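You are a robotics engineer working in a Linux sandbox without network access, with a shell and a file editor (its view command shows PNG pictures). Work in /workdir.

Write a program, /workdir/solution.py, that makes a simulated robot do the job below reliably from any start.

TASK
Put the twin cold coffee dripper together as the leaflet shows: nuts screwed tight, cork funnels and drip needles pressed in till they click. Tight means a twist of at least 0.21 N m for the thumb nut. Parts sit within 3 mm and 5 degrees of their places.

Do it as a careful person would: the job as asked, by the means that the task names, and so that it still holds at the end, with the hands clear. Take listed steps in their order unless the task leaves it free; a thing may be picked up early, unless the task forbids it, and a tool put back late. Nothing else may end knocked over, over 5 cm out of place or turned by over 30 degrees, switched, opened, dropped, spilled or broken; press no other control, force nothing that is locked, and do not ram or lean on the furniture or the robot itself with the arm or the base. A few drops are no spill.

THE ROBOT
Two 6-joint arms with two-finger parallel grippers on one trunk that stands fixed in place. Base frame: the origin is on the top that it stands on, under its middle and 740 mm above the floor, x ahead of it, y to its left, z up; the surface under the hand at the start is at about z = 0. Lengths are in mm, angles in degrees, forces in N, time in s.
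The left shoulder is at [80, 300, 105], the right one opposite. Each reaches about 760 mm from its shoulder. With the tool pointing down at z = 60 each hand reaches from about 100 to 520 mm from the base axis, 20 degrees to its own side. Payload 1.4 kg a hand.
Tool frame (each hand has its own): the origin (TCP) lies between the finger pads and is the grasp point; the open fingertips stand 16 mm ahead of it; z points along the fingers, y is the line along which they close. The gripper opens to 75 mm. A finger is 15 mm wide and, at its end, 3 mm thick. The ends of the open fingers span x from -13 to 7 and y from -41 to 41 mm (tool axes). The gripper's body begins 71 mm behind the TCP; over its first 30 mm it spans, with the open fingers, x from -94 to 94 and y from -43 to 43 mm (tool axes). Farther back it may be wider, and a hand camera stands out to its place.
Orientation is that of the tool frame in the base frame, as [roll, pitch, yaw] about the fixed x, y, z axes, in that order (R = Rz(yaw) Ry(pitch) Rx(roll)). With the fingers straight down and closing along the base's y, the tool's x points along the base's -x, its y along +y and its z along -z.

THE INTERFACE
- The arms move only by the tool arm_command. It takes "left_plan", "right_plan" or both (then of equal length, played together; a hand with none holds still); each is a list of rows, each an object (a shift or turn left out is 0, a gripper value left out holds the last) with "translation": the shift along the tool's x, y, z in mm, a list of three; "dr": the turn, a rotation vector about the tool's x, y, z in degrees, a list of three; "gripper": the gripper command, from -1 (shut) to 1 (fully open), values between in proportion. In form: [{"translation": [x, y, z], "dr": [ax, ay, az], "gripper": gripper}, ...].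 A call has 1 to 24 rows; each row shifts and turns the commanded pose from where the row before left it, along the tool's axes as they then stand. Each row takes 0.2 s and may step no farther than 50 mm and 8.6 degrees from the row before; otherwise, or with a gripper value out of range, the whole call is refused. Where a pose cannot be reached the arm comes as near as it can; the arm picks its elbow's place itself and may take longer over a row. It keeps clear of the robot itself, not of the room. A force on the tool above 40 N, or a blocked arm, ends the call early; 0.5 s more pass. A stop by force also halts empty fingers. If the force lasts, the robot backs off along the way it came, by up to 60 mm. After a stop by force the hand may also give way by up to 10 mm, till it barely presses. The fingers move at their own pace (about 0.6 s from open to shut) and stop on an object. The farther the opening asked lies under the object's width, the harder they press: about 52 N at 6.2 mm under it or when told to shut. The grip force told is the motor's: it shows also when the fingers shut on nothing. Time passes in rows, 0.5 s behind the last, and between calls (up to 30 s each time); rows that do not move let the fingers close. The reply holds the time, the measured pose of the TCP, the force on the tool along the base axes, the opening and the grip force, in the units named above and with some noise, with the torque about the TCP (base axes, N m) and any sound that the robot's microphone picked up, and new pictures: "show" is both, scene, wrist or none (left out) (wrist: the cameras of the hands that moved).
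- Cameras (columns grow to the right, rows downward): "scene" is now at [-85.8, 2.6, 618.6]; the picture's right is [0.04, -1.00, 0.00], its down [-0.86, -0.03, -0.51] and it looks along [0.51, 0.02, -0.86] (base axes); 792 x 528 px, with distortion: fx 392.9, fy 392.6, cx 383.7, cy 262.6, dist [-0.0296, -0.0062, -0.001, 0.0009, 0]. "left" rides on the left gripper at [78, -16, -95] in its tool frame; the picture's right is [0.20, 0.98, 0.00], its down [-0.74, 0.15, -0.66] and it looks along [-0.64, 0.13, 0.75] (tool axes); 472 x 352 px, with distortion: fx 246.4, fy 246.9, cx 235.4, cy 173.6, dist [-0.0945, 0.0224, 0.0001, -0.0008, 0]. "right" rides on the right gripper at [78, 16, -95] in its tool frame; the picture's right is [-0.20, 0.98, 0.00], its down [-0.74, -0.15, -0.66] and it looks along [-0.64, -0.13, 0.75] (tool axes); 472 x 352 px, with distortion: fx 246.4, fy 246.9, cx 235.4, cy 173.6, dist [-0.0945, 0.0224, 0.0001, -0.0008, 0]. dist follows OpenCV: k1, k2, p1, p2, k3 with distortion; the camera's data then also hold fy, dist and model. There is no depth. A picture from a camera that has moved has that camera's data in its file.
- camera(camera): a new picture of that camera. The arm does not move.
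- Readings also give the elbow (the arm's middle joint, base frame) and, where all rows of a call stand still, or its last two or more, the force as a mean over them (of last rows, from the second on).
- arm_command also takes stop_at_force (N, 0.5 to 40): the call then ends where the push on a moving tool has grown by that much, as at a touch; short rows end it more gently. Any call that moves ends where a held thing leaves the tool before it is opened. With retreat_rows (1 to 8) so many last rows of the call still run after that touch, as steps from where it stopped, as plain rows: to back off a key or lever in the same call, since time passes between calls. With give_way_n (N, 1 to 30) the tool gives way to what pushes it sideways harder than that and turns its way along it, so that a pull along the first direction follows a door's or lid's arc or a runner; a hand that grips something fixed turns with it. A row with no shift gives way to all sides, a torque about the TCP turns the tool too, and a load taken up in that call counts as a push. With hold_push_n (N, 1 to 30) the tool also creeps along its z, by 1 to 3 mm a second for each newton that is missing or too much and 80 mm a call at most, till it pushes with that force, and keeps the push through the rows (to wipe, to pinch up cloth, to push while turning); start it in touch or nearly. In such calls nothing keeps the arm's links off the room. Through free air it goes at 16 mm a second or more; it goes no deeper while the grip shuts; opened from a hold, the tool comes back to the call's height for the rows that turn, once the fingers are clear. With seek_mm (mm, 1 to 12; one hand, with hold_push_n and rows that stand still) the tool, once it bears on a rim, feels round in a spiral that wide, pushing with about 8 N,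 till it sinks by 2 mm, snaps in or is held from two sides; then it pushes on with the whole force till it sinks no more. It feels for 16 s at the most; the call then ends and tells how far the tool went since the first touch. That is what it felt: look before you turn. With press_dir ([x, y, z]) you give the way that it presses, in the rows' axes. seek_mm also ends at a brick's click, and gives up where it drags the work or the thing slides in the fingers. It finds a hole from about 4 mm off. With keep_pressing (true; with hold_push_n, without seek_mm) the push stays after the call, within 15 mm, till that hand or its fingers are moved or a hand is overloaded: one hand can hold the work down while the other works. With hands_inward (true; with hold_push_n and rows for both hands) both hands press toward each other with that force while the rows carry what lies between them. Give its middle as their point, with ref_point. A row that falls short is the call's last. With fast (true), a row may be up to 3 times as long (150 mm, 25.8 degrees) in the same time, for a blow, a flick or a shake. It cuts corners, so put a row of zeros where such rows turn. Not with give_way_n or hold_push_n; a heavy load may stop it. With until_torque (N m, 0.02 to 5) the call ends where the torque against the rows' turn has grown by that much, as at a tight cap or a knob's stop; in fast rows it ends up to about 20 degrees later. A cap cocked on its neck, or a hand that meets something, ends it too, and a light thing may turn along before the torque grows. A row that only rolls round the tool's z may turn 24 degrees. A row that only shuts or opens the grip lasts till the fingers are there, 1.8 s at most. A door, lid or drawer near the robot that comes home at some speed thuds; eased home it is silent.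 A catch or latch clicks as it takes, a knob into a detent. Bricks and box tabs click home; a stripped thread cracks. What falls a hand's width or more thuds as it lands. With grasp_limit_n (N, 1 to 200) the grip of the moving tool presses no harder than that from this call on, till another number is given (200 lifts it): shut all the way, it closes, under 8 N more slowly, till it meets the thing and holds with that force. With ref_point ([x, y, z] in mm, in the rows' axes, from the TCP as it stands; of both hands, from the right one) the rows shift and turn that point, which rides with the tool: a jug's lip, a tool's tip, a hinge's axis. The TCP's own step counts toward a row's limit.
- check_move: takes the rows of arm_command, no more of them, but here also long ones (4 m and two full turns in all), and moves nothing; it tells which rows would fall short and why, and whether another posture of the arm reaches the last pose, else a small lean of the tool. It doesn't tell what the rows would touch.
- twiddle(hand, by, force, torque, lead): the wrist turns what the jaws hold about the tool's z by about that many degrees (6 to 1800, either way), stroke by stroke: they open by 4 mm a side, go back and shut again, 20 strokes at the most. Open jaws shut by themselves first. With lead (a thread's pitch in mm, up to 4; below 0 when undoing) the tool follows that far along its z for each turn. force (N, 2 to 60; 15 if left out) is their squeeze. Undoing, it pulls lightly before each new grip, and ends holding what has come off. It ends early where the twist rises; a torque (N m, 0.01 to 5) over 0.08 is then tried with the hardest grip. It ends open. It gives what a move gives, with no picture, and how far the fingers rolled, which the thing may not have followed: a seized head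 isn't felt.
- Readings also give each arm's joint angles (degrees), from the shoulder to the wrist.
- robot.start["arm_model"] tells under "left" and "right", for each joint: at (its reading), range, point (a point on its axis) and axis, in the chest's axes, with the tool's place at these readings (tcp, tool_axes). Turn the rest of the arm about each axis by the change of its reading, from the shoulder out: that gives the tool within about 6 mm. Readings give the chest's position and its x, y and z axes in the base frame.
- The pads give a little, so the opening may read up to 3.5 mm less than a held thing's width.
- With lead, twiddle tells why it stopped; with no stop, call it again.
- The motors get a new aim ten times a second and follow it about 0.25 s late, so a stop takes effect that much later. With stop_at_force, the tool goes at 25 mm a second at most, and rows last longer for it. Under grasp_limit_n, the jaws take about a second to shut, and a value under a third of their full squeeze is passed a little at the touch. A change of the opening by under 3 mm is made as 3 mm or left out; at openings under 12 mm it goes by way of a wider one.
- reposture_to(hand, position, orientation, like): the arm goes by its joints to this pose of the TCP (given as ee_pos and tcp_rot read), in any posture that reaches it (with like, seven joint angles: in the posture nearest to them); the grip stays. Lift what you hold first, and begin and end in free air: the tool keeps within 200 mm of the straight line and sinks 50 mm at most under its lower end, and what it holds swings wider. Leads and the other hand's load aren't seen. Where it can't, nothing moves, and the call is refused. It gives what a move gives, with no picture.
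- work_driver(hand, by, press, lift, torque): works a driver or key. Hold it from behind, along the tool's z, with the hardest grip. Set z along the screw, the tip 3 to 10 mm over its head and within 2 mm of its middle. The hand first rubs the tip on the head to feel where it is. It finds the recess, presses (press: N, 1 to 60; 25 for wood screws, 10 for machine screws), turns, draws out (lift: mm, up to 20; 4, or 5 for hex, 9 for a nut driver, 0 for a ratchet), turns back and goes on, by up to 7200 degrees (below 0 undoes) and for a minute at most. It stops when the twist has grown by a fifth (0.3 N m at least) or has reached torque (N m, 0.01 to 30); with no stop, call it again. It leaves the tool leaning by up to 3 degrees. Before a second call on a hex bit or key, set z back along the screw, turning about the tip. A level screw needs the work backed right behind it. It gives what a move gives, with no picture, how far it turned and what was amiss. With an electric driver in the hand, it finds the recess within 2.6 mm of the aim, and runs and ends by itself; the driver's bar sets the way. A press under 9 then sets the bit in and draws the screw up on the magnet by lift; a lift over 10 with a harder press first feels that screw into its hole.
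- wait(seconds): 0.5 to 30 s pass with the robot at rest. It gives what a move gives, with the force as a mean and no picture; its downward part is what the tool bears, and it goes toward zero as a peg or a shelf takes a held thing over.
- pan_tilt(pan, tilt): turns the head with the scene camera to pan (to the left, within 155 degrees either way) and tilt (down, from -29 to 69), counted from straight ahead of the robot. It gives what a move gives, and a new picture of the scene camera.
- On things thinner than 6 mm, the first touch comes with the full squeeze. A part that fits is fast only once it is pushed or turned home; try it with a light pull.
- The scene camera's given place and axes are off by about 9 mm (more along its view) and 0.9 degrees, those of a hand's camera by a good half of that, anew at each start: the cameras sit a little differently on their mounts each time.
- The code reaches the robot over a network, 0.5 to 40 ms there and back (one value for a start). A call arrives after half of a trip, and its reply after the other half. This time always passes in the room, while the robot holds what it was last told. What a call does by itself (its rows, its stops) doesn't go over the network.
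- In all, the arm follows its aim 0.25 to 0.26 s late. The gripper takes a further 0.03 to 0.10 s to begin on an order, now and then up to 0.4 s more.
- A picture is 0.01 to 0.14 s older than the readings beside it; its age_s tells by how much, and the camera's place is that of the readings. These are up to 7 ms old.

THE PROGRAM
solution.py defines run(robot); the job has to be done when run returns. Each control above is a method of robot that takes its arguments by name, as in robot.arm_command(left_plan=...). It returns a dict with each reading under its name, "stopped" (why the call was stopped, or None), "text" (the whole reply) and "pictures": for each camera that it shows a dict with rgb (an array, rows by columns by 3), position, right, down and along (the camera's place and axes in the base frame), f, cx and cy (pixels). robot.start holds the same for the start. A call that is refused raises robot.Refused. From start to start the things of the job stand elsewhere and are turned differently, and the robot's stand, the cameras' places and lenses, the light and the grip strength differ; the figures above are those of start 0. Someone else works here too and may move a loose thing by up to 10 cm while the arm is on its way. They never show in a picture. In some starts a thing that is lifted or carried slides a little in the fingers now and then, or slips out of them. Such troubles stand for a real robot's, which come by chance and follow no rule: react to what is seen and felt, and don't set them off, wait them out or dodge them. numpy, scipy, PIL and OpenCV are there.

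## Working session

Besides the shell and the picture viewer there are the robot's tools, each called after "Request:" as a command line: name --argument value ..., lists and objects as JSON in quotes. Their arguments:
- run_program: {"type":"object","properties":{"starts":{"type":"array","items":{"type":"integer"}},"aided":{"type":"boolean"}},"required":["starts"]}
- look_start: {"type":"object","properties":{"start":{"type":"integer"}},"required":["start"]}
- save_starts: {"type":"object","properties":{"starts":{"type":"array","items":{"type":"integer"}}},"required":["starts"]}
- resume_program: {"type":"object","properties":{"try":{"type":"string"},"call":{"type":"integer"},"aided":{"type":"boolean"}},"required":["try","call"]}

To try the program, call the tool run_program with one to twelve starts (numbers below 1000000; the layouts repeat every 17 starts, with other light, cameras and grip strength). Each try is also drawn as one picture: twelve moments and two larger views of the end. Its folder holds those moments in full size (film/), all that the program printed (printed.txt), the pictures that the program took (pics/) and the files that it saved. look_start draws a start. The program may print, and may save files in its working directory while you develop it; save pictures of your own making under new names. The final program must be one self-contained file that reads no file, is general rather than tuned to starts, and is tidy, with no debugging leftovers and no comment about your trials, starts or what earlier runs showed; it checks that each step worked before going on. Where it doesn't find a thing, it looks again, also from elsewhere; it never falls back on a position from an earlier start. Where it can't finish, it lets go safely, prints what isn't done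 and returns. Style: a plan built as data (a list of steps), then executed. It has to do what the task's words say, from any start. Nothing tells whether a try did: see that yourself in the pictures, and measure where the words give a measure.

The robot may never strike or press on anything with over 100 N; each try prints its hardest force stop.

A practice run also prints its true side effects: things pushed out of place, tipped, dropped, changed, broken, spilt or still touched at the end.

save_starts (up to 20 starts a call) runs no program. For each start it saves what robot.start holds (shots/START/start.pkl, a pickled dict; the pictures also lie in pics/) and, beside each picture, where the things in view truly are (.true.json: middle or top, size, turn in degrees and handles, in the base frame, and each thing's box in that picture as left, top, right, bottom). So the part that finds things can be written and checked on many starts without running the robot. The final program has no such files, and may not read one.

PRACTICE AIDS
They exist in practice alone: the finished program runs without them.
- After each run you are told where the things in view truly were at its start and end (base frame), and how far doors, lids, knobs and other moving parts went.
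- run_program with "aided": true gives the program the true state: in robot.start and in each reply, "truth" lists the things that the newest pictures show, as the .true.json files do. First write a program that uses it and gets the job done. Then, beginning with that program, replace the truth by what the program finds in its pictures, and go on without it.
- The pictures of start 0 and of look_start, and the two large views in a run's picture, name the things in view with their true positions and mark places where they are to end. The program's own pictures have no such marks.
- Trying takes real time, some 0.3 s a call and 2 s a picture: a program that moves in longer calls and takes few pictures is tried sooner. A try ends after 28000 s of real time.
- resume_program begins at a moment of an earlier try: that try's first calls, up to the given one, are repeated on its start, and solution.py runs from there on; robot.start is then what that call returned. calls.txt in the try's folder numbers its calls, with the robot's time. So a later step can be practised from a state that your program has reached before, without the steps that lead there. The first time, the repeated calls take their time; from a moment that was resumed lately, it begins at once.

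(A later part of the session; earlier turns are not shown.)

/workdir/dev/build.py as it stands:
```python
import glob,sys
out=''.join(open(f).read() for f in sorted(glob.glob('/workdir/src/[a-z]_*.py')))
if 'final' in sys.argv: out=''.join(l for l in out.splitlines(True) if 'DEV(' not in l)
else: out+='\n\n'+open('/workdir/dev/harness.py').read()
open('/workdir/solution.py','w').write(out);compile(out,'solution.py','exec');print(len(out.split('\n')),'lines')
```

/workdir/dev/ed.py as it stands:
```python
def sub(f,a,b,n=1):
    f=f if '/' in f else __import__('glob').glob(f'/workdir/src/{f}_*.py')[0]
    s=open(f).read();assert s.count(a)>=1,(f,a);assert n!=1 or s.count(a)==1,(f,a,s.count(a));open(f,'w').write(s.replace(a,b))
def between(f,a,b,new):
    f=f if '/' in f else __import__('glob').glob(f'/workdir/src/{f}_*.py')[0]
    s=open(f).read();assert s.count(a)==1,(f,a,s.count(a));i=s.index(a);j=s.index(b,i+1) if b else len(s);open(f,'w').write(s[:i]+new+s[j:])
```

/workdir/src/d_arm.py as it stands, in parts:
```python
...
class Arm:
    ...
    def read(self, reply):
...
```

```bash
cd /workdir && ls src dev && wc -l src/* && grep -n "def correct_way_up" -A60 src/e*
```

```text
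dev:
ba.py
ba1.py
ba2.py
ba3.py
ba4.py
ba5.py
body.pkl
build.py
cal0.pkl
cal0b.pkl
cal0c.pkl
cl1.py
cl2.py
cl3.py
cl4.py
cl5.py
cl6.py
conf.txt
data.py
e1.py
e10.py
e2.py
e3.py
e4.py
e5.py
e6.py
e7.py
e8.py
e9.py
ed.py
exp_block.py
exp_guard.py
exp_guard2.py
exp_invert.py
exp_lib.py
final.py
fing.py
flip.pkl
flip_data.py
flip_eval.py
glass.pkl
glass_c0.pkl
glass_c1.pkl
glass_data.py
glass_eval.py
glass_f.pkl
glass_feat.py
guard2.py
guard_data.py
guard_fit.py
harness.py
headcal.pkl
hints0.pkl
hints1.pkl
hints10.pkl
hints11.pkl
hints12.pkl
hints13.pkl
hints14.pkl
hints15.pkl
hints16.pkl
hints2.pkl
hints3.pkl
hints4.pkl
hints5.pkl
hints6.pkl
hints7.pkl
hints8.pkl
hints9.pkl
ih.py
ih2.py
ih3.py
ih4.py
ih5.py
ik.py
inhand.pkl
inhand_data.py
kin.py
last.sh
lib.py
mont.py
overview_poses.pkl
pecks.py
plot.py
probe_base.py
probe_lib.py
rel.py
selfhit.pkl
show.sh
sim_erect.py
sim_fall.py
sim_plan.py
sim_plan2.py
sim_plan3.py
sim_room.py
st.py
stack.py
stack2.py
sum.py
surv0.pkl
surv1.pkl
surv10.pkl
surv11.pkl
surv12.pkl
surv13.pkl
surv14.pkl
surv15.pkl
surv16.pkl
surv2.pkl
surv3.pkl
surv4.pkl
surv5.pkl
surv6.pkl
surv7.pkl
surv8.pkl
surv9.pkl
t1.py
t2.py
t3.py
t4.py
t5.py
t6.py
t7.py
take_data.py
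take_eval.py
take_lib.py
takes.pkl
verify.pkl
verify_data.py
verify_eval.py
vis.py
x1.py
x2.py

src:
a_geometry.py
b_shapes.py
c_vision.py
d_arm.py
e_finding.py
f_survey.py
g_grasping.py
h_plan.py
i_workplace.py
j_job.py
z_main.py
   138 src/a_geometry.py
   180 src/b_shapes.py
   279 src/c_vision.py
   418 src/d_arm.py
   220 src/e_finding.py
   291 src/f_survey.py
   166 src/g_grasping.py
   103 src/h_plan.py
   189 src/i_workplace.py
   557 src/j_job.py
    13 src/z_main.py
  2554 total
178:def correct_way_up(views, thing, others):
179-    """Take a thing that stands on one end to stand on the other, if some pictures clearly speak for that; tells whether they do."""
180-    if 180 not in FALLEN_TILTS.get(thing.kind, ()) or abs(thing.pose[Z, Z]) < 0.9:
181-        return False
182-    views, others, fits = [view.suited_to(thing.kind) for view in views], [other for other in others if other is not thing], []
183-    turned = thing.pose @ shift(z=thing.shape.height) @ turn(X, 180)
184-    for trial in thing.close_up(), thing.close_up(turned):
185-        align(views, [trial], others, shift(*trial.middle), [3, 3, 1.2, 0, 0, 0], (4, 3, 2, 1.5), search=True)
186-        fits.append(np.sum([(view.support(trial, others), view.bears_out(trial, others)) for view in views], 0))
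187-    DEV("way up", tilt_of(thing.pose), *fits)
188-    if (fits[1] > fits[0] * [1, 1.05] + [32, 0]).all():
189-        thing.pose = turned
190-    return thing.pose is turned
191-
192-
193-def overall_credit(views, thing, others):
194-    credits = [credit_for(view.suited_to(thing.kind), likeness(view.colours(others), thing.kind), thing, opaque(others)) for view in views]
195-    return np.mean([credit for credit in credits if credit is not None] or [0.0])
196-
197-
198-def find_slide(view, thing, pads, others):
199-    """A copy of a held thing where it would be had it slid down or swung between the pads, and what speaks for that."""
200-    view, axis, across = view.suited_to(thing.kind), thing.pose[:3, 2], pads[:3, 1]
201-    frame = shift(*pads[:3, 3])
202-    frame[:3, :3] = Rotation.from_matrix(np.c_[np.cross(across, axis), across, axis]).as_matrix()
203-    reach = min(34, thing.shape.height + 6 - (pads[:3, 3] - thing.foot) @ axis)
204-    steps = np.array([(aside, 0, -down, 0, swing, 0) for aside in (-2, 0, 2) for down in np.arange(-4, max(reach, 4)) for swing in range(-14, 15, 2)])
205-    rates = view.rate(*thing.edges(view.eye, np.clip(thing.shape.extent / 50, 1.2, 3)), frame, steps, 1.0)
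206-
207-    def slight(step):
208-        return (np.abs(step[..., 2]) < 2.8) & (np.abs(step[..., 4]) < 3.5)
209-
210-    def fitted(choice):
211-        start = steps[np.where(choice, rates, -np.inf).argmax()]
212-        choice &= norm((steps - start) / [5, 1, 3, 1, 5, 1], axis=1) > 1
213-        trial = Thing(thing.kind, frame @ nudge(start) @ inv(frame) @ thing.pose)
214-        step = start + align([view], [trial], others, frame, [0.6, 0.5, 0.6, 0.5, 1, 0.5], (2, 1.5))
215-        return view.support(trial, others), step, trial
216-
217-    steady, others_left = fitted(slight(steps)), ~slight(steps)
218-    support, step, slid = max((fitted(others_left) for _ in range(3)), key=lambda fit: fit[0])
219-    DEV("inhand", steady[1], steady[0], step, support)
220-    return slid, 0.0 if slight(step) else support - steady[0]
```

```bash
cd /workdir && cat src/j_job.py | head -300
```

```text
# ---------------------------------------------------------------------------
# Handling the parts
# ---------------------------------------------------------------------------
HOVER = 10.0  # height over a rim from which the hand looks before it goes in
PRESSING_FORCES = (19, 19, 19, 19, 22, 22, 22, 26, 26, 26, 30, 30)  # N, one after the other
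PRELOAD = 12.0  # N with which a press begins
PRELOAD_LEAD = 66.0  # by which the aim may lead for that; the robot stops an arm that trails by much more
AT_EASE = (-1.2, 0.0, -6.0)  # the aim at which the hand neither lifts nor drags a part that it has pressed in
THREAD_TURNS, THREAD_PITCH = 6.0, 1.0
TIGHT_TWIST = 0.30  # N m; safely over what is asked, and under that at which the fingers slip
LEAST_TWIST = 0.25  # as the mean of many readings, where the fingers do slip


def spiral(count):
    """Offsets along and across the camera's view that cover ever more ground around the middle."""
    return [np.sqrt(k) * np.array([1.4 * np.cos(2.4 * k), 0.8 * np.sin(2.4 * k), 0]) for k in range(count)]


def looks_seated(thing, off):
    """Whether a part that seems to be off its place by a shift and a turn may still be in it; it cannot be too low."""
    return norm(off[:2]) < 5 and off[2] < 3.5 and norm(off[3:5]) < (3.5 if thing.shape.height > 50 else 6)


class Job(Workplace):
    """The steps of the plan."""

    def __init__(self, robot):
        super().__init__(robot)
        self.way_out = []  # postures that lead back up from where the hand has gone down
        self.turned = {}  # degrees by which each nut has been screwed down
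        self.slides = []  # a part for each time that it has seemed to slide
        self.fastened = set()  # the parts that have clicked or are tight

    # -- places ---------------------------------------------------------------

    def seat_pose(self, step):
        return self.world.seat(*step.key)

    def beside(self, step):
        return [thing for (kind, place), thing in self.world.fitted.items() if kind in SEATS[step.kind].beside and place * step.place >= 0]

    def seat_berth(self, step):
        seat, world = SEATS[step.kind], self.world
        assembly = [world.base, *world.fitted.values()]
        obstacles = [thing for thing in world.things if thing.kind != step.kind or thing in assembly]
        return Berth(step.kind, HOLDS[step.kind], raised(self.seat_pose(step), seat.stop), seat.rims[0] + HOVER - seat.stop,
                     obstacles, world.clutter, self.beside(step), assembly)

    def sources(self, kind):
        """Berths of the parts that are still to be fitted; of one alone, if that is astray."""
        world, berths = self.world, []
        loose = [thing for thing in world.of_kind(kind) if thing not in world.fitted.values()]
        for thing in [thing for thing in loose if world.astray(thing)][:1] or loose:
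            hold, surface = hold_for(kind, thing.pose), apply(thing.pose, thing.shape.surface)
            touching = [other for other in world.things if other is not thing and other.distance(surface).min() < 3]
            lift = max(hold.lift, (SEATS[kind].rims[0] + HOVER) * world.on_base(thing))
            berths.append(Berth(kind, hold, thing.pose, lift, world.things, world.clutter, [thing] + touching))
        return berths

    def free_spots(self, kind, hold, tilt):
        """Berths where a part can be left on the bare table, the roomiest first; the shelf goes back on its rest."""
        world = self.world
        obstacles = [thing for thing in world.things if thing is not self.arm.load]
        if tilt:
            stances = [resting(kind, tilt, yaw) for yaw in range(0, 360 if tilt < 180 else 1, 45)]
        else:
            stances = [turn(Z, yaw_of(world.base.pose) + yaw) for yaw in {"leg": (0, 90), "needle": (), "shelf": ()}.get(kind, (0,))]
            for rest in world.of_kind("shelf rest") if kind == "shelf" else ():
                yield Berth(kind, hold, raised(rest.pose, rest.shape.height), hold.lift, obstacles, world.clutter, [rest], [rest])
        places = np.array([(x, y, 0) for x in range(140, 500, 20) for y in range(-600, 601, 20)], float)
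        room = np.min([thing.distance(places + 10 * UP) for thing in obstacles + ROBOT_BODY + [world.clutter]], 0)
        room[~world.near_base(places, 380)] = 0
        while room.max() > 50:
            place = places[room.argmax()]
            room[norm(places - place, axis=1) < 50] = 0
            for stance in stances:
                yield Berth(kind, hold, shift(*place) @ stance, hold.lift, obstacles, world.clutter, mates=[])

    # -- going down to a berth and back up --------------------------------------

    def descend(self, way):
        """From the top of a way up to where it becomes straight, and a picture from there."""
        self.way_out = within_range(way)
        return self.arm.view(self.arm.follow(way[:-SLANT_STEPS - 2:-1], rest=2, show="wrist"))

    def mark_way_out(self, berth, grasp):
        """Leave by the way up from a berth rather than by the way the hand came, if the arm reaches all along it."""
        way = berth.way_up(self.arm, grasp)
        if not np.isnan(way).any():
            self.way_out = way

    def leave(self):
        """Back up to the height for travelling, and a picture from there."""
        arm, way = self.arm, self.way_out
        self.way_out = []
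        nearest = norm(arm.tool(way)[:, :3, 3] - arm.tool()[:3, 3], axis=1).argmin()
        return arm.view(arm.follow(way[min(nearest + 1, len(way) - 1):] + arm.bias, rest=2, show="wrist"))

    def steer(self, poses, **options):
        """Move the load through nearby poses."""
        return self.arm.glide(self.holding(np.array(poses)), **options)

    def holding(self, poses):
        arm = self.arm
        return arm.eased(poses @ inv(arm.grip), arm.hold.cant, arm.grip[:3, 3])

    def height_over(self, goal):
        return self.arm.load.foot[2] - goal[2, 3]

    # -- taking -----------------------------------------------------------------

    def fetch(self, step):
        """Take up a part in such a way that it can be brought to its place."""
        for attempt in range(10):
            if not self.world.searched or not self.sources(step.kind):
                self.search()
            if not self.sources(step.kind):
                self.world.trust_hint(step.kind)
            sources, seat = self.sources(step.kind), self.seat_berth(step)
            if not sources:
                raise DeadEnd(f"no {step.kind} is to be found")
            carry = self.next_carry(sources, seat)
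            if self.take(carry, wary=attempt < 3):
                if carry.target is seat:
                    return
                self.set_down(carry.target)
        raise Trouble(f"the {step.kind} is not where it seemed to be")

    def next_carry(self, sources, seat):
        """The way to bring a part to its seat or, if it lies awkwardly, to a handier spot first."""
        kind, hold, thing = seat.kind, sources[0].hold, sources[0].close[0]
        direct = Carry(NO_MERIT) if self.world.astray(thing) and kind != "needle" else best_carry(sources, seat, self.arms)
        if direct.merit > GOOD_MERIT:
            return direct
        options = [replace(direct, merit=direct.merit + DETOUR)] if direct.arm else []
        tilts = (0,) if thing.upright else [tilt for tilt in righting_tilts(kind) if -45 < tilt_of(thing.pose) - tilt < MOST_TURN]
        for tilt, spot in ((tilt, spot) for tilt in tilts for spot in self.free_spots(kind, hold, tilt)):
            carry, cost = best_carry(sources, spot, self.arms, staging=True), 25 * (tilt > LYING)
            onward = self.onward_carry(spot, seat) if carry.arm else carry
            if onward.arm:
                options.append(replace(carry, merit=min(carry.merit, onward.merit - 10) - cost))
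            if any(option.merit > GOOD_MERIT + DETOUR - cost - 2 * len(options) for option in options):  # ever less choosy
                break
        if not options:
            raise Trouble(f"neither hand can get at the {kind}")
        return max(options, key=lambda option: option.merit)

    def onward_carry(self, spot, seat):
        """The carry that would have to follow, were a part left at a spot."""
        tilt, stood = tilt_of(spot.pose), standing(*spot.pose[:2, 3], 0, yaw_of(spot.pose))
        stop = (replace(spot, pose=stood) if 0 < tilt < LYING else spot).as_source()
        if tilt < LYING or spot.kind == "needle":
            return best_carry([stop], seat, self.arms)
        risen = stood @ resting(spot.kind, max(less for less in righting_tilts(spot.kind) if less < tilt - 1), 0)
        return best_carry([stop], replace(spot, hold=stop.hold, pose=risen), self.arms, staging=True)

    def take(self, carry, wary):
        """Take up a part; tells whether things were as expected, and it did. If wary, it checks the neighbours, and the part twice."""
        self.use(carry.arm)
        arm, world, source = self.arm, self.world, carry.source
        thing, hold = source.close[0], source.hold
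        DEV("take", thing.kind, thing.foot, arm.name, carry.merit, 180 - tilt_of(carry.grasp), heading_of(thing.pose @ carry.grasp), "to", carry.target.pose[:3, 3], tilt_of(carry.target.pose))
        views = [self.go_and_look(source.way_up(arm, carry.grasp)[-1], hold.opening)]
        near = [other for other in world.things if other.kind in LOOSE_KINDS and other not in world.fitted.values()
                and other is not thing and wary and norm(other.foot - thing.foot) < 200 and views[0].steepness(other.foot) > 0.5]
        as_known = world.review(views[0], [thing] + near)
        DEV("view", "approach", views[0], [thing] + near, world.things)
        if as_known:
            views.append(self.descend(replace(source, pose=thing.pose).way_up(arm, carry.grasp)))
            as_known = world.review(views[1], [thing] * wary)
            if not as_known:
                DEV("view", "look", views[1], [thing], world.things)
                views.append(self.leave())
        if not as_known:
            world.find_missing(views[-1])
            if thing not in world.things:
                arm.shunned.append(views[0].reading)
            return False
        if thing.kind in world.lost_kinds and correct_way_up(views, thing, world.things):
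            self.leave()
            return False
        pose = pinpoint(views, thing, world.things)
        DEV("view", "look", views[1], [Thing(thing.kind, pose)], [other for other in world.things if other is not thing])
        DEV("truth", arm, Thing(thing.kind, pose))
        self.mark_way_out(replace(source, pose=pose), carry.grasp)
        tool = pose @ carry.grasp
        heights = np.linspace(source.lift, 1, int(source.lift / 10) + 2)[1:]
        arm.glide(arm.eased(np.array([raised(tool, height) for height in heights]), hold.cant, hold.pads))
        arm.settle(tool)
        self.close_on(source)
        slip = difference(inv(arm.tool()) @ pose, inv(carry.grasp), hold.pads)
        arm.load, arm.hold, arm.grip = thing, hold, nudge(slip * [1, 0, 1, 0, 1, 0], hold.pads) @ inv(carry.grasp)
        DEV("gripped", arm.opening, slip)
        if thing.kind == "shelf" and not world.of_kind("shelf rest"):
            world.things.append(Thing("shelf rest", pose @ shift(z=-FIXTURES["shelf"][0])))
        self.check_load(self.leave(), carry.target)
        return True

    def check_load(self, view, target):
        """Make sure that the part is still between the fingers, and that it has not slid on its way to a seat."""
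        arm, thing = self.arm, self.arm.load
        if abs(arm.opening - arm.hold.width) > 5:
            raise Trouble(f"the {thing.kind} has left the fingers")
        others = [other for other in self.world.things if other is not thing]
        slid, proof = find_slide(view, thing, arm.tool() @ shift(*arm.hold.pads), opaque(others))
        DEV("truth", arm, thing)
        DEV("view", "inhand", view, [slid if proof > arm.hold.proof else thing], others)
        if proof > arm.hold.proof * (1 + 0.6 * self.slides.count(thing)):  # a misleading glint would show again each time
            DEV("SLID", slid.foot - thing.foot, proof)
            self.slides.append(thing)
            thing.pose, arm.grip = slid.pose, inv(arm.tool()) @ slid.pose
            if self.world.base in target.mates and thing.kind != "needle":
                raise Trouble(f"the {thing.kind} has slid in the fingers")

    # -- putting ----------------------------------------------------------------

    def bring(self, berth):
        """Carry the load to just above a berth. Returns its turn there, and a picture."""
        arm = self.arm
        merit, grasp = berth.best(arm, inv(arm.grip))
        DEV("bring", merit, heading_of(berth.pose @ grasp))
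        if merit < NO_MERIT:
            raise Trouble(f"the {berth.kind} cannot be brought there as it is held")
        spin = grasp @ arm.grip
        self.check_load(self.go_and_look(berth.way_up(arm, grasp)[-1]), berth)
        view = self.descend(berth.way_up(arm, spin @ inv(arm.grip)))
        self.check_load(view, berth)
        return spin, view

    def set_down(self, spot):
        goal = spot.pose @ self.bring(spot)[0]
        self.poise(raised(goal, 12), 2.0)
        self.touch_down(goal, -5, 3.5)

    def put_straight_down(self):
        load, self.way_out = self.arm.load, self.arm.joints[None]
        height = apply(load.pose, load.shape.surface)[:, 2].min()
        self.touch_down(raised(load.pose, -height), height - 6, 14)

    def touch_down(self, goal, start, lag):
        """Lower the load from a height over a pose till it lags by so much, and leave it there."""
        for height in np.arange(start, -36, -6):
            if not self.lower(goal, height, height + lag, 0):
                break
        self.let_go(shift(*(self.arm.load.foot - goal[:3, 3])[:2]) @ goal)
        self.leave()

    def put_aside(self, upright=False):
        """Set the load down on the best of the free spots, if there is any; lying only if it has to be, and may."""
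        arm = self.arm
        for tilt in (0,) if upright else dict.fromkeys((0, *righting_tilts(arm.load.kind))):
            spots = list(self.free_spots(arm.load.kind, arm.hold, tilt))
            merits = [spot.best(arm, inv(arm.grip))[0] - 0.02 * norm(spot.pose[:3, 3] - arm.load.foot) for spot in spots]
            if max(merits, default=NO_MERIT) > NO_MERIT:
                return self.set_down(spots[np.argmax(merits)])

    def let_go(self, pose):
        thing, self.arm.load = self.arm.load, None
        thing.pose = pose
        self.release(self.arm.hold.opening)
        if any(abs(tilt_of(pose) - tilt) < 5 for tilt in TIPPING_TILTS.get(thing.kind, ())):
            self.world.lose(thing)

    def release(self, opening):
        """Take the strain off the arm, then open the fingers."""
        self.arm.follow([self.arm.joints], rest=0)
        self.arm.follow([self.arm.aim], opening=opening, rest=3)

    def poise(self, pose, tolerance=0.9):
        """Bring the load to rest at a pose, always coming from above so that the joints' friction acts alike."""
        arm = self.arm
        for _ in range(5):
            self.steer([raised(pose, height) for height in (5.5, 5.5, 2.5, 0)])
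            error = arm.load.foot - pose[:3, 3]
            good = norm(error[:2]) < tolerance and abs(error[2]) < 3.5
            DEV("poise", error)
            if norm(error) > 20:
                arm.shunned.append(arm.joints)
                raise Trouble(f"the {arm.load.kind} has met something")
            arm.learn_bias(self.holding(pose), 0.3 if good else 0.7)
            if good:
                return

    def lower(self, goal, end, enough, shove):
        """Lower the load to a height over a pose, with a push if it sticks; tells whether it came down far enough."""
        arm, start = self.arm, self.height_over(goal)
        if start > end + 2:
            self.steer([raised(goal, height) for height in np.linspace(start, end, int((start - end) / 4) + 2)[1:]])
        if shove and self.height_over(goal) > enough:
            DEV("shove", shove, self.height_over(goal))
            joints = arm.joints_for(self.holding(raised(goal, end + 2)))
            arm.follow([joints + arm.bias + shove * arm.give(joints, arm.grip[:3, 3])], rest=0)
        DEV("lower", difference(arm.load.pose, goal, arm.load.foot), end, enough)
        return self.height_over(goal) < enough

    def pass_rim(self, goal, rim, end, shove, allowance):
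        """Try to bring the load past a rim and on down to a height; tells whether it went in, allowing for an error in its height."""
        self.poise(raised(goal, rim + 5))
```

```bash
cd /workdir && cat src/j_job.py | tail -n +301; cat src/z_main.py; cat src/h_plan.py
```

```text
        if rim - end > 6:
            if not self.lower(goal, rim - 6, rim - 3.5 + allowance, shove):
                return False
            goal = shift(*(self.arm.load.foot - goal[:3, 3]) * [0.5, 0.5, 0]) @ goal
        return self.lower(goal, end - 2, end + min(3, 0.4 * rim) + allowance, shove)

    def rise(self, goal, height):
        """Bring the load back up to a height over a pose, and take a picture from there."""
        heights = np.linspace(self.height_over(goal), height, int(abs(height - self.height_over(goal)) / 8) + 2)
        return self.arm.view(self.steer([raised(goal, height) for height in heights], rest=1, show="wrist"))

    def fit(self, step):
        """Put a part in its place."""
        seat = SEATS[step.kind]
        if step.key in self.world.fitted:
            return
        if not self.arm.load:
            self.fetch(step)
        arm, thing, berth = self.arm, self.arm.load, self.seat_berth(step)
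        spin, view = self.bring(berth)
        arm.clicked = False
        for rim, end in zip(seat.rims, [rim + HOVER for rim in seat.rims[1:]] + [seat.stop]):
            for number, offset in enumerate(spiral(seat.pecks)):
                goal = self.seat_for_arm(step, view) @ spin
                DEV("goal", offset, difference(goal, self.seat_pose(step) @ spin, goal[:3, 3]))
                goal = shift(*apply(turn(Z, heading_of(arm.tool())), offset + [seat.lead, 0, 0])) @ goal
                if self.pass_rim(goal, rim, end, seat.shove, min(0.6 * number, 1.5) * (rim < 8)):
                    break
                view = self.rise(goal, rim + HOVER)
                self.check_load(view, berth)
            else:
                raise Trouble(f"the {step.kind} does not go in")
            if end > seat.stop:
                view = arm.view()
        self.world.fitted[step.key] = thing
        self.turned[thing] = 0.0
        if arm.clicked:
            self.fastened.add(thing)
        self.let_go(raised(self.seat_pose(step), seat.rest * (not arm.clicked)) @ spin)
        if not self.seems_seated(self.leave(), step):
            self.inspect(step)

    def seat_for_arm(self, step, view):
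        """A seat in terms of the arm. The shelf hides its own, so it is taken to be off as much as the place where the shelf lay."""
        if step.kind == "shelf":
            rest = self.world.of_kind("shelf rest")[0]
            error = inv(self.world.surveyed["shelf"]) @ raised(rest.pose, rest.shape.height)
            if norm(error[:3, 3]) < 8 and abs(yaw_of(error)) < 1:
                return self.seat_pose(step) @ error
        return Sighting(self.world, view, step).seat()

    def seems_seated(self, view, step):
        """Whether one picture leaves no doubt that a part sits in its place."""
        world = self.world
        thing = world.fitted.pop(step.key)
        sighting = Sighting(world, view, step)
        world.fitted[step.key] = thing
        expected = sighting.seat() @ inv(self.seat_pose(step)) @ thing.pose
        view, others = view.suited_to(thing.kind), [seen for other, seen in sighting.copies.items() if other is not thing]
        seated, astray = thing.close_up(expected), thing.close_up(expected)
        align([view], [seated], others, expected, [1.5, 1.5, 1.5, 0.7, 0.7, 0], search=True)
        off = align([view], [astray], others, expected, [3, 3, 4, 4, 4, 0], search=True)
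        match, rival = view.bears_out(seated, others), view.bears_out(astray, others)
        DEV("VERIFY", str(step), off, match, rival)
        DEV("view", "verify", view, [astray], others)
        DEV("truth", self.arm, thing)
        return match > 0.5 * sure(thing.kind) and (rival < 1.15 * match + 0.03 or looks_seated(thing, off))

    def inspect(self, step):
        """Make sure from two sides that a part sits in its place; if it does not, it counts as a loose part again."""
        world, thing = self.world, self.world.fitted[step.key]
        seen, credit = self.examine(thing)
        DEV("INSPECT", difference(seen.pose, thing.pose, thing.middle))
        if credit > 0.6 * BORNE_OUT and looks_seated(thing, difference(seen.pose, thing.pose, thing.middle)):
            return
        del world.fitted[step.key]
        self.fastened.discard(thing)
        if credit < BORNE_OUT:
            world.lose(thing)
            raise Trouble(f"the {thing.kind} is not in its place")
        thing.pose = seen.pose
        raise Trouble(f"the {thing.kind} sits askew")

    # -- fastening --------------------------------------------------------------

    def fastening_berth(self, step):
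        world, thing, seat = self.world, self.world.fitted[step.key], SEATS[step.kind]
        return Berth(step.kind, HOLDS[seat.handle or step.kind], standing(*thing.foot, yaw_of(world.base.pose)), 18,
                     world.things, world.clutter, [thing] + self.beside(step), force=seat.force)

    def approach(self, step, berth, arm, grasp):
        """Bring the hand down to a part that is in its place; returns its berth as the camera sees it."""
        self.use(arm)
        way = berth.way_up(arm, grasp)
        self.go(way[-1], berth.hold.opening)
        seen = Sighting(self.world, self.descend(way), step).seat()
        berth = replace(berth, pose=seen @ inv(self.seat_pose(step)) @ berth.pose)
        self.mark_way_out(berth, grasp)
        arm.glide([raised(berth.pose, height) @ grasp for height in (10, 5, 1)])
        arm.settle(berth.pose @ grasp)
        return berth

    def close_on(self, berth):
        arm = self.arm
        arm.follow([arm.aim], opening=0, rest=4)
        if abs(arm.opening - berth.hold.width) > 4:
            arm.shunned.append(arm.joints)
            raise Trouble(f"the fingers did not close on the {berth.kind}")

    def press(self, step):
        """Press a part in till it clicks."""
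        self.fit(step)
        thing = self.world.fitted[step.key]
        if thing in self.fastened:
            return
        berth = self.fastening_berth(step)
        hold, carry = berth.hold, best_carry([berth], berth, self.arms)
        if carry.arm is None:
            raise Trouble(f"neither hand can press the {step.kind}")
        carry.arm.clicked = False
        self.approach(step, berth, carry.arm, carry.grasp)
        DEV("stack", self, step, "open")
        if hold.width < hold.opening:
            self.close_on(berth)
        arm, start = self.arm, self.arm.joints
        DEV("stack", self, step, "shut")
        with suppress(Trouble):  # under this strain the arm may count as blocked; the click alone tells
            self.bear_down(hold.pads)
        if arm.clicked:
            self.fastened.add(thing)
            thing.pose = self.seat_pose(step)
        DEV("stack", self, step, "click")
        arm.resync(arm.joints_for(shift(*apply(turn(Z, heading_of(arm.tool())), AT_EASE)) @ arm.tool(start)))
        DEV("stack", self, step, "relax")
        self.release(hold.opening)
        DEV("stack", self, step, "free")
        self.leave()
        if thing not in self.fastened:
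            arm.shunned.append(start)
            raise Trouble(f"the {step.kind} did not click")

    def bear_down(self, point):
        """Press straight down with a point of the tool, ever harder, till something clicks."""
        arm, start = self.arm, self.arm.joints
        give, preload = arm.give(start, point), min(PRELOAD, PRELOAD_LEAD / arm.softness(start, point))
        DEV("softness", arm.name, arm.softness(start, point), 180 - tilt_of(arm.tool()), heading_of(arm.tool()))
        arm.follow([start + share * preload * give for share in (0.5, 0.5, 1)], rest=0)
        way, spin = (give @ arm.jacobian(start, point)).reshape(2, 3) @ link_poses(arm.aim, arm.side)[-1][:3, :3]
        for force in PRESSING_FORCES:
            if not arm.clicked:
                arm.command([{"dr": spin.tolist()}] * 2, hold_push_n=force, press_dir=(way / norm(way)).tolist())
                DEV("press", force, apply(arm.tool(), point) - apply(arm.tool(start), point))

    def best_stroke(self, berth):
        """The arm and the grasp for the longest clockwise stroke about a nut, and its length."""
        turns, options = np.arange(350, -1, -10.0), []
        for rank, arm in enumerate(self.arms):
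            for lean in HOLDS["nut"].leans:
                grasps = turn(Z, turns) @ HOLDS["nut"].grasp(lean)
                merits = berth.merits(arm, grasps)
                for steps in range(4, 15):
                    worst = np.min([np.roll(merits, -k) for k in range(steps + 1)], 0)
                    options.append((4 * steps + worst.max() - 6 * rank - 0.3 * abs(lean - 22), arm, grasps[worst.argmax()], 10.0 * steps))
        merit, arm, grasp, stroke = max(options, key=lambda option: option[0])
        if merit < NO_MERIT:
            raise Trouble("neither hand can turn the nut")
        DEV("stroke", arm.name, merit, 180 - tilt_of(grasp), heading_of(grasp), stroke)
        return arm, grasp, stroke

    def tighten(self, step):
        """Screw a nut down stroke by stroke, till the wrist feels that it is tight."""
        self.fit(step)
        nut, hold, berth = self.world.fitted[step.key], HOLDS["nut"], self.fastening_berth(step)
        if nut in self.fastened:
            return
        arm, grasp, stroke = self.best_stroke(berth)
        berth = self.approach(step, berth, arm, grasp)
        seat = raised(berth.pose, -self.nut_height(nut))

        def swing(start, end, pace, opening, pause, rest):
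            """Set the fingers, wait so many rows for them, and turn the hand about the nut."""
            angles = np.linspace(start, end, int(np.ceil(abs(end - start) / pace)) + 1)[1:]
            aims = arm.joints_for(raised(seat, self.nut_height(nut) - 0.5) @ turn(Z, -angles) @ grasp) + arm.bias
            arm.send([arm.aim] * pause + [*aims] + [aims[-1]] * rest, {0: opening}, fast=True)

        idle, twists, angle = [0.055], [0.0], 0.0  # idle: the twists that the joints' friction alone shows
        limit = max(self.turned[nut], 360 * THREAD_TURNS) + 400
        while nut not in self.fastened and self.turned[nut] < limit:
            if angle > stroke - 5:
                swing(angle, 0, 23, hold.opening - 6, 2, 1)
                angle = 0.0
            free = 360 * THREAD_TURNS - 120 - self.turned[nut]
            by = min(stroke - angle, free if free > 24 else 24 if twists[-1] < 0.07 else 9 if twists[-1] < 0.18 else 5)
            swing(angle, angle + by, 17, 0, 0 if angle else 3, 2)
            angle, self.turned[nut] = angle + by, self.turned[nut] + by
            nut.pose = raised(self.seat_pose(step), self.nut_height(nut))
            if abs(arm.opening - hold.width) > 4:
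                raise Trouble("the fingers lost the nut")
            if free > 24:
                idle.append(arm.twist)
            twists.append(arm.twist - np.median(idle))
            DEV("twist", self.turned[nut], twists[-1], arm.aim - arm.joints, arm.reply[f"{arm.name}_moment"], arm.opening)
            if twists[-1] > TIGHT_TWIST or np.mean(twists[-8:]) > LEAST_TWIST:
                self.fastened.add(nut)
        self.mark_way_out(replace(berth, pose=seat), turn(Z, -angle) @ grasp)
        arm.follow([arm.aim], opening=hold.opening, rest=3)
        self.leave()
        if nut not in self.fastened:
            raise Trouble("the nut does not get tight")

    def nut_height(self, nut):
        return THREAD_PITCH * max(0.0, THREAD_TURNS - self.turned[nut] / 360)

    # -- when things go wrong -----------------------------------------------------

    def recover(self):
        """Relax the arm and bring it up into free air, with whatever it still holds."""
        arm = self.arm
        arm.resync()
        if arm.load and abs(arm.opening - arm.hold.width) > 5:
            self.world.lose(arm.load)
            arm.load = None
        if not arm.load:
            arm.follow([arm.aim], opening=min(FULL_OPENING, max(arm.opening + 16, 34)), rest=3)
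        if len(self.way_out):
            self.leave()

    def start_afresh(self, step):
        """After trouble, set down what is held so as to take it anew, or see whether the step's part is still in its place."""
        self.recover()
        if self.arm.load:
            self.put_aside(upright=self.seat_berth(step).best(self.arm, inv(self.arm.grip))[0] > NO_MERIT)
        elif step.key in self.world.fitted:
            with suppress(Trouble):
                self.inspect(step)

    def attempt(self, step, tries=8):
        for number in range(1, tries + 1):
            try:
                if number > 1:
                    self.start_afresh(step)
                DEV("step", self, step)
                return getattr(self, step.action)(step)
            except Exception as trouble:
                DEV("TROUBLE", str(step), trouble, *[] if isinstance(trouble, Trouble) else ["CRASH", traceback.format_exc()])
                if number == tries or isinstance(trouble, DeadEnd):
                    raise

    def withdraw(self):
        """Put down what is still in the hand, at worst right where it is, and get the hands clear."""
        for put_down in [self.put_aside] * 2 + [self.put_straight_down] * 3:
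            with suppress(Exception):
                self.recover()
                if self.arm.load:
                    put_down()
                if not self.arm.load:
                    return self.park()


def run(robot):
    job, plan = Job(robot), build_plan()
    try:
        job.survey()
        while plan:
            job.attempt(plan[0])
            plan.pop(0)
    except Exception as trouble:
        print(f"Stopped, because {trouble}. Not done: {', '.join(map(str, plan))}.")
    if job.world.clutter:
        job.withdraw()


# ---------------------------------------------------------------------------
# The plan
# ---------------------------------------------------------------------------
@dataclass(frozen=True)
class Seat:
    """Where a kind of part goes, with heights counted from the table or, for the way in, from the seat."""
    places: tuple  # distances to the left of the base's middle
    height: float
    rims: tuple  # where the part meets the rims that it has to pass
    holder: str  # the part that it moves with
    play: float  # by how much it may stand off there
    beside: tuple = ()  # kinds of parts that the fingers come close to
    pecks: int = 7  # tries at a rim before it is taken anew
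    shove: float = 3.0  # N that may help it past a rim
    lead: float = 0.0  # by how much the part would land short of its place, along the hand's heading
    stop: float = 0.0  # where the fingers let go
    rest: float = 0.0  # where it then stays till it is fastened
    fastening: str = None  # the action that fastens it
    force: float = 0.0  # N that the arm has to be good for in that
    handle: str = None  # how it is held for that, if not as it is carried


STATIONS, POSTS = (STATION, -STATION), (POST, -POST)
STUD_HEIGHT = 130.0  # of the middle of a leg's stud over its foot
SEATS = {
    "flask": Seat(STATIONS, 19, (5,), "base", 0.8, shove=4, lead=0.7),
    "cork": Seat(STATIONS, 83.5, (7.5,), "flask", 0.3, ("flask",), stop=5, rest=1.5, fastening="press", force=22, handle="cork's top"),
    "leg": Seat(POSTS, 8, (16,), "shelf", 0.6, shove=6, lead=1.0),
    "shelf": Seat((0.0,), 126, (26,), "base", 2.0, ("leg",), shove=4),
    "nut": Seat(POSTS, 136, (16,), "leg", 0.2, ("shelf", "leg"), stop=6, rest=6, fastening="tighten"),
    "cup": Seat(STATIONS, 118, (18,), "shelf", 0.6, ("nut", "shelf"), lead=-0.3),
    "filter": Seat(STATIONS, 140, (46,), "cup", 0.6, ("shelf", "cup"), lead=0.6),
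    "tank": Seat(STATIONS, 179, (24, 7), "cup", 0.8, ("shelf", "filter", "cup")),
    "needle": Seat(STATIONS, 212, (62, 16), "tank", 0.3, ("cup", "tank"), pecks=20, shove=0, lead=0.5, rest=1, fastening="press", force=18),
    "lid": Seat(STATIONS, 267, (34, 7.5), "tank", 0.4, ("needle", "tank"), lead=-0.6, stop=5),
}


@dataclass(frozen=True)
class Step:
    action: str  # a method of Job
    kind: str
    place: float

    @property
    def key(self):
        return self.kind, self.place

    def __str__(self):
        side = "left " if self.place > 0 else "right " if self.place < 0 else ""
        return f"{self.action} the {side}{self.kind}"


def build_plan():
    """The steps in the order of the leaflet."""
    return [Step(action, kind, place) for kind, seat in SEATS.items() for place in seat.places for action in ("fit", seat.fastening) if action]


class Sighting:
    """The dripper as a hand's camera sees it, with each part standing off its holder as the picture tells."""

    ARM_SPREAD = np.array([2.5, 2.5, 2, 0.35, 0.35, 0.35])

    def __init__(self, world, view, step):
        self.world, self.key = world, step.key
        self.frame = shift(*world.seat(*self.key)[:3, 3])
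        self.copies = {thing: copy(thing) for thing in world.things}
        self.parts = {key: thing for key, thing in world.fitted.items() if key[1] * step.place >= 0}
        self.fixtures = [thing for thing in world.things if thing.kind in ("base", "leg rack", "needle rack")]
        self.keys = list({*self.parts, self.key})
        plays = [SEATS[key[0]].play * (1 if key in self.parts else 0.3) for key in self.keys]
        shown, scene = [self.copies[thing] for thing in self.fixtures + list(self.parts.values())], list(self.copies.values())
        start = align([view], shown, scene, self.frame, self.ARM_SPREAD, (4,), search=True)
        spread = np.r_[self.ARM_SPREAD, np.outer(plays, [1, 1, 0.15]).ravel()]
        pairs = [(view.suited_to(thing.kind), thing) for thing in shown]
        adjust(pairs, scene, self.assign, spread, (5, 4, 3, 2, 1.5), np.r_[start, np.zeros(3 * len(plays))])
        DEV("locate", difference(self.common, np.eye(4), self.frame[:3, 3]), overall_agreement(view, shown, scene), {key: offset[:2] for key, offset in self.offsets.items() if norm(offset) > 0.4})
        DEV("view", "seat", view, shown, scene)

    def assign(self, values):
        self.common = self.frame @ nudge(values[:6]) @ inv(self.frame)
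        self.offsets = dict(zip(self.keys, values[6:].reshape(-1, 3)))
        for thing in self.fixtures:
            self.copies[thing].pose = self.common @ thing.pose
        for key, thing in self.parts.items():
            motion = self.motion(*key)
            if thing.kind == "leg":  # its foot stays in the slot
                stud = thing.foot + STUD_HEIGHT * UP
                motion = nudge(np.r_[0, 0, 0, np.degrees(np.cross(UP, apply(motion, stud) - stud) / STUD_HEIGHT)], thing.foot)
            self.copies[thing].pose = self.common @ motion @ thing.pose

    def motion(self, kind, place):
        """How a part stands off from where it belongs on the base."""
        key = kind, place * (kind != "shelf")
        if key not in self.offsets:
            return np.eye(4)
        seat, (x, y, yaw) = self.world.seat(*key), self.offsets[key]
        return self.motion(SEATS[kind].holder, place) @ seat @ standing(x, y, 0, yaw) @ inv(seat)

    def seat(self):
        return self.common @ self.motion(*self.key) @ self.world.seat(*self.key)
```

```bash
cd /workdir && cat > /tmp/e.py <<'E'
exec(open('/workdir/dev/ed.py').read())
sub('e',"if (fits[1] > fits[0] * [1, 1.05] + [32, 0]).all():","if (fits[1] > fits[0] * [1, 0.9] + [24, 0]).all():")
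E
python3 /tmp/e.py && python3 dev/build.py && cat dev/conf.txt && cat dev/harness.py
```

```text
2649 lines
{'resume':['060_start74/state_271.pkl','060_start74/state_221.pkl'],'steps':1}
import pickle,time,sys,os,traceback
np.set_printoptions(precision=2,suppress=True,linewidth=250)
NAMES={'coffee flask':'flask','cork funnel':'cork','dripper leg':'leg','dripper shelf':'shelf','thumb nut':'nut','grounds cup':'cup','mesh filter':'filter','water tank':'tank','drip needle':'needle','tank lid':'lid'}
class Log:
    def __init__(s,r,n=0): s.r=r; s.start=r.start; s.Refused=r.Refused; s.f=open('log.txt','w'); s.n=n; s.k=0; s.t0=time.time(); s.truth=[]; s.clock=0; s.y0=0
    def __getattr__(s,n):
        def f(**k):
            t=time.time()
            try: o=getattr(s.r,n)(**k)
            except s.r.Refused as e: s.say('  REFUSED',n,e);raise
            s.n+=1;s.clock=o.get('clock',s.clock)
            if o.get('pictures'): s.truth=o.get('truth',[])
            h='left' if 'left_plan' in k or k.get('hand')=='left' or k.get('camera')=='left' else 'right'
            extra={a:b for a,b in o.items() if not a.startswith(('left_','right_','chest','head','text','truth','pictures','clock','left joints','right joints')) and b is not None}
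            s.say(f"  #{s.n} {n} {h} t={o.get('clock')} real={time.time()-t:.1f} rows={len(k.get(h+'_plan',[]))} F={o.get(h+'_contact_force')} w={o.get(h+'_grip_width')} {extra or ''}")
            return o
        return f
    def say(s,*a): print(*[round(x,2) if isinstance(x,float) else x for x in a],file=s.f,flush=True)
def draw(view,things,others=None,S=2,col=(0,255,0),img=None):
    if img is None: img=cv2.resize(view.rgb,None,fx=S,fy=S,interpolation=cv2.INTER_CUBIC)
    for t in things:
        P,_=view.visible_edges(t,things if others is None else others,5)
        for u in view.project(P): cv2.circle(img,tuple(np.round(((u+.5)*S-.5)*8).astype(int)),7,col,-1,cv2.LINE_AA,3)
    return img
class Pk(pickle.Pickler):
    def persistent_id(s,o):
        if o is LOG: return ('log',)
        if isinstance(o,type) and globals().get(o.__name__) is o and o.__module__==Thing.__module__: return ('cls',o.__name__)
        if isinstance(o,Shape):
            for k,v in SHAPES.items():
                if v is o: return ('shape',k)
        if isinstance(o,View): return ('none',)
class Upk(pickle.Unpickler):
    def persistent_load(s,p): return LOG if p[0]=='log' else globals()[p[1]] if p[0]=='cls' else SHAPES[p[1]] if p[0]=='shape' else None
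def DEV(tag,*a):
    if tag=='view':
        name,view,things,others=a;LOG.k+=1;f=f'v{LOG.k:03d}_{name}.jpg';cv2.imwrite(f,np.ascontiguousarray(draw(view,things,others)[...,::-1]),[1,88]);LOG.say('   pic',f)
    elif tag=='truth':
        arm,th=a;c=[t for t in LOG.truth if NAMES.get(t['name'])==th.kind];mid=apply(th.pose,[0,0,th.shape.height/2])
        if c:
            t=min(c,key=lambda t:norm(np.array(t['centre'])-mid));LOG.say('   truth',th.kind,t['centre'],t['foot_top_z'],'tilt',t['tilt'],'yaw',t['yaw'],'| believed-true',mid[:2]-t['centre'][:2],round(th.foot[2]-t['foot_top_z'][0],1),'tilt',round(tilt_of(th.pose),1))
    elif tag=='stack':
        job,step,label=a
        if step.kind=='needle':
            arm=job.arm;LOG.camera(camera=arm.name);p=job.seat_pose(step)[:2,3]
            LOG.say('STACK',step.place,label,round(heading_of(arm.tool())),apply(arm.tool(),HOLDS['needle'].pads).round(2).tolist(),[(NAMES[t['name']],t['centre'],t['tilt']) for t in LOG.truth if NAMES.get(t['name']) in('needle','tank','cup') and norm(np.array(t['centre'][:2])-p)<25])
    elif tag=='world':
        LOG.y0=a[0].world.base.foot[1]
        for t in a[0].world.things: LOG.say('   thing',t.kind,t.foot,round(yaw_of(t.pose),1))
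        for x in a[0].arms: LOG.say('   errors',x.name,x.errors)
    elif tag=='step':
        job,step=a;f=f'state_{LOG.n}.pkl';c=job.world.clutter;c.field=c.field.astype(np.float16);Pk(open(f,'wb')).dump((job,step));c.field=c.field.astype(float)
        LOG.say('STEP',str(step),f,'sim',LOG.clock,'real',round(time.time()-LOG.t0))
    else: LOG.say(tag,*a)
_run=run
def run(robot):
    global LOG
    conf=eval(open('/workdir/dev/conf.txt').read());LOG=Log(robot)
    try:
        if isinstance(conf.get('resume'),list):
            clock=lambda f:float([l for l in open('/workdir/runs/'+f.split('/')[0]+'/log.txt') if l.startswith('STEP') and f.split('/')[1] in l][0].split()[-3])
            conf['resume']=min(conf['resume'],key=lambda f:abs(clock(f)-robot.start['clock']))
        if conf.get('resume'):
            LOG.n=int(conf['resume'].split('_')[-1][:-4]);job,step=Upk(open('/workdir/runs/'+conf['resume'],'rb')).load();job.world.clutter.field=job.world.clutter.field.astype(float);job.world.clutter.__dict__.setdefault('furniture',[]);job.__dict__.setdefault('slides',[]);job.world.__dict__.setdefault('lost_kinds',set());job.world.__dict__.setdefault('surveyed',{t.kind:t.pose for t in job.world.first_seen});job.world.hints=[]
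            for a in job.arms: a.__dict__.setdefault('hold',a.load and HOLDS[a.load.kind])
            plan=build_plan();plan=plan[plan.index(step):][:conf.get('steps',99)]
            if conf.get('exp'): exec(open('/workdir/dev/'+conf['exp']).read(),dict(globals(),job=job,step=step))
            else:
                for st in plan: job.attempt(st)
                job.withdraw()
        else:
            if conf.get('steps'):
                full=build_plan();globals()['build_plan']=lambda:full[:conf['steps']]
            LOG.say('cwd',os.getcwd());dice=np.random.default_rng(int(abs(robot.start['left_ee_pos'][0])*10+abs(robot.start['right_ee_pos'][2])*1e4))
            if dice.random()<conf.get('inspect',0):
                old=Job.seems_seated;Job.seems_seated=lambda *a:old(*a) and False
            if conf.get('drop'):
                todo=[k for k in conf['drop'] if dice.random()<conf.get('share',1)];send=Arm.send
                def dropping(self,aims,openings,show='none',**o):
                    if self.load and not openings and len(aims)>7 and self.load.kind in todo and dice.random()<0.4:
                        todo.remove(self.load.kind);k=int(dice.integers(4,len(aims)))
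                        send(self,aims[:k],{k-3:min(self.opening+7,75)});send(self,[self.aim]*3,{0:0});LOG.say('NOTE dropped',self.load.kind,self.load.foot,self.reply.get('heard'))
                        raise Trouble('dropped for practice')
                    return send(self,aims,openings,show,**o)
                Arm.send=dropping
            if conf.get('exp'):
                job=Job(LOG);job.survey();exec(open('/workdir/dev/'+conf['exp']).read(),dict(globals(),job=job,conf=conf,dice=dice))
            else: _run(LOG)
    except Exception: LOG.say('CRASH',traceback.format_exc());print('CRASH',traceback.format_exc()[-300:])
    if not conf.get('resume'): LOG.pan_tilt(pan=float(np.degrees(np.arctan2(LOG.y0,450))),tilt=48.)
    LOG.say('FINAL',[(NAMES.get(t['name'],t['name']),t['centre'],t['tilt']) for t in LOG.truth])
    LOG.say('END sim',LOG.clock,'real',round(time.time()-LOG.t0),'cpu',round(time.process_time()),'rss',__import__('resource').getrusage(0).ru_maxrss//1024)
```

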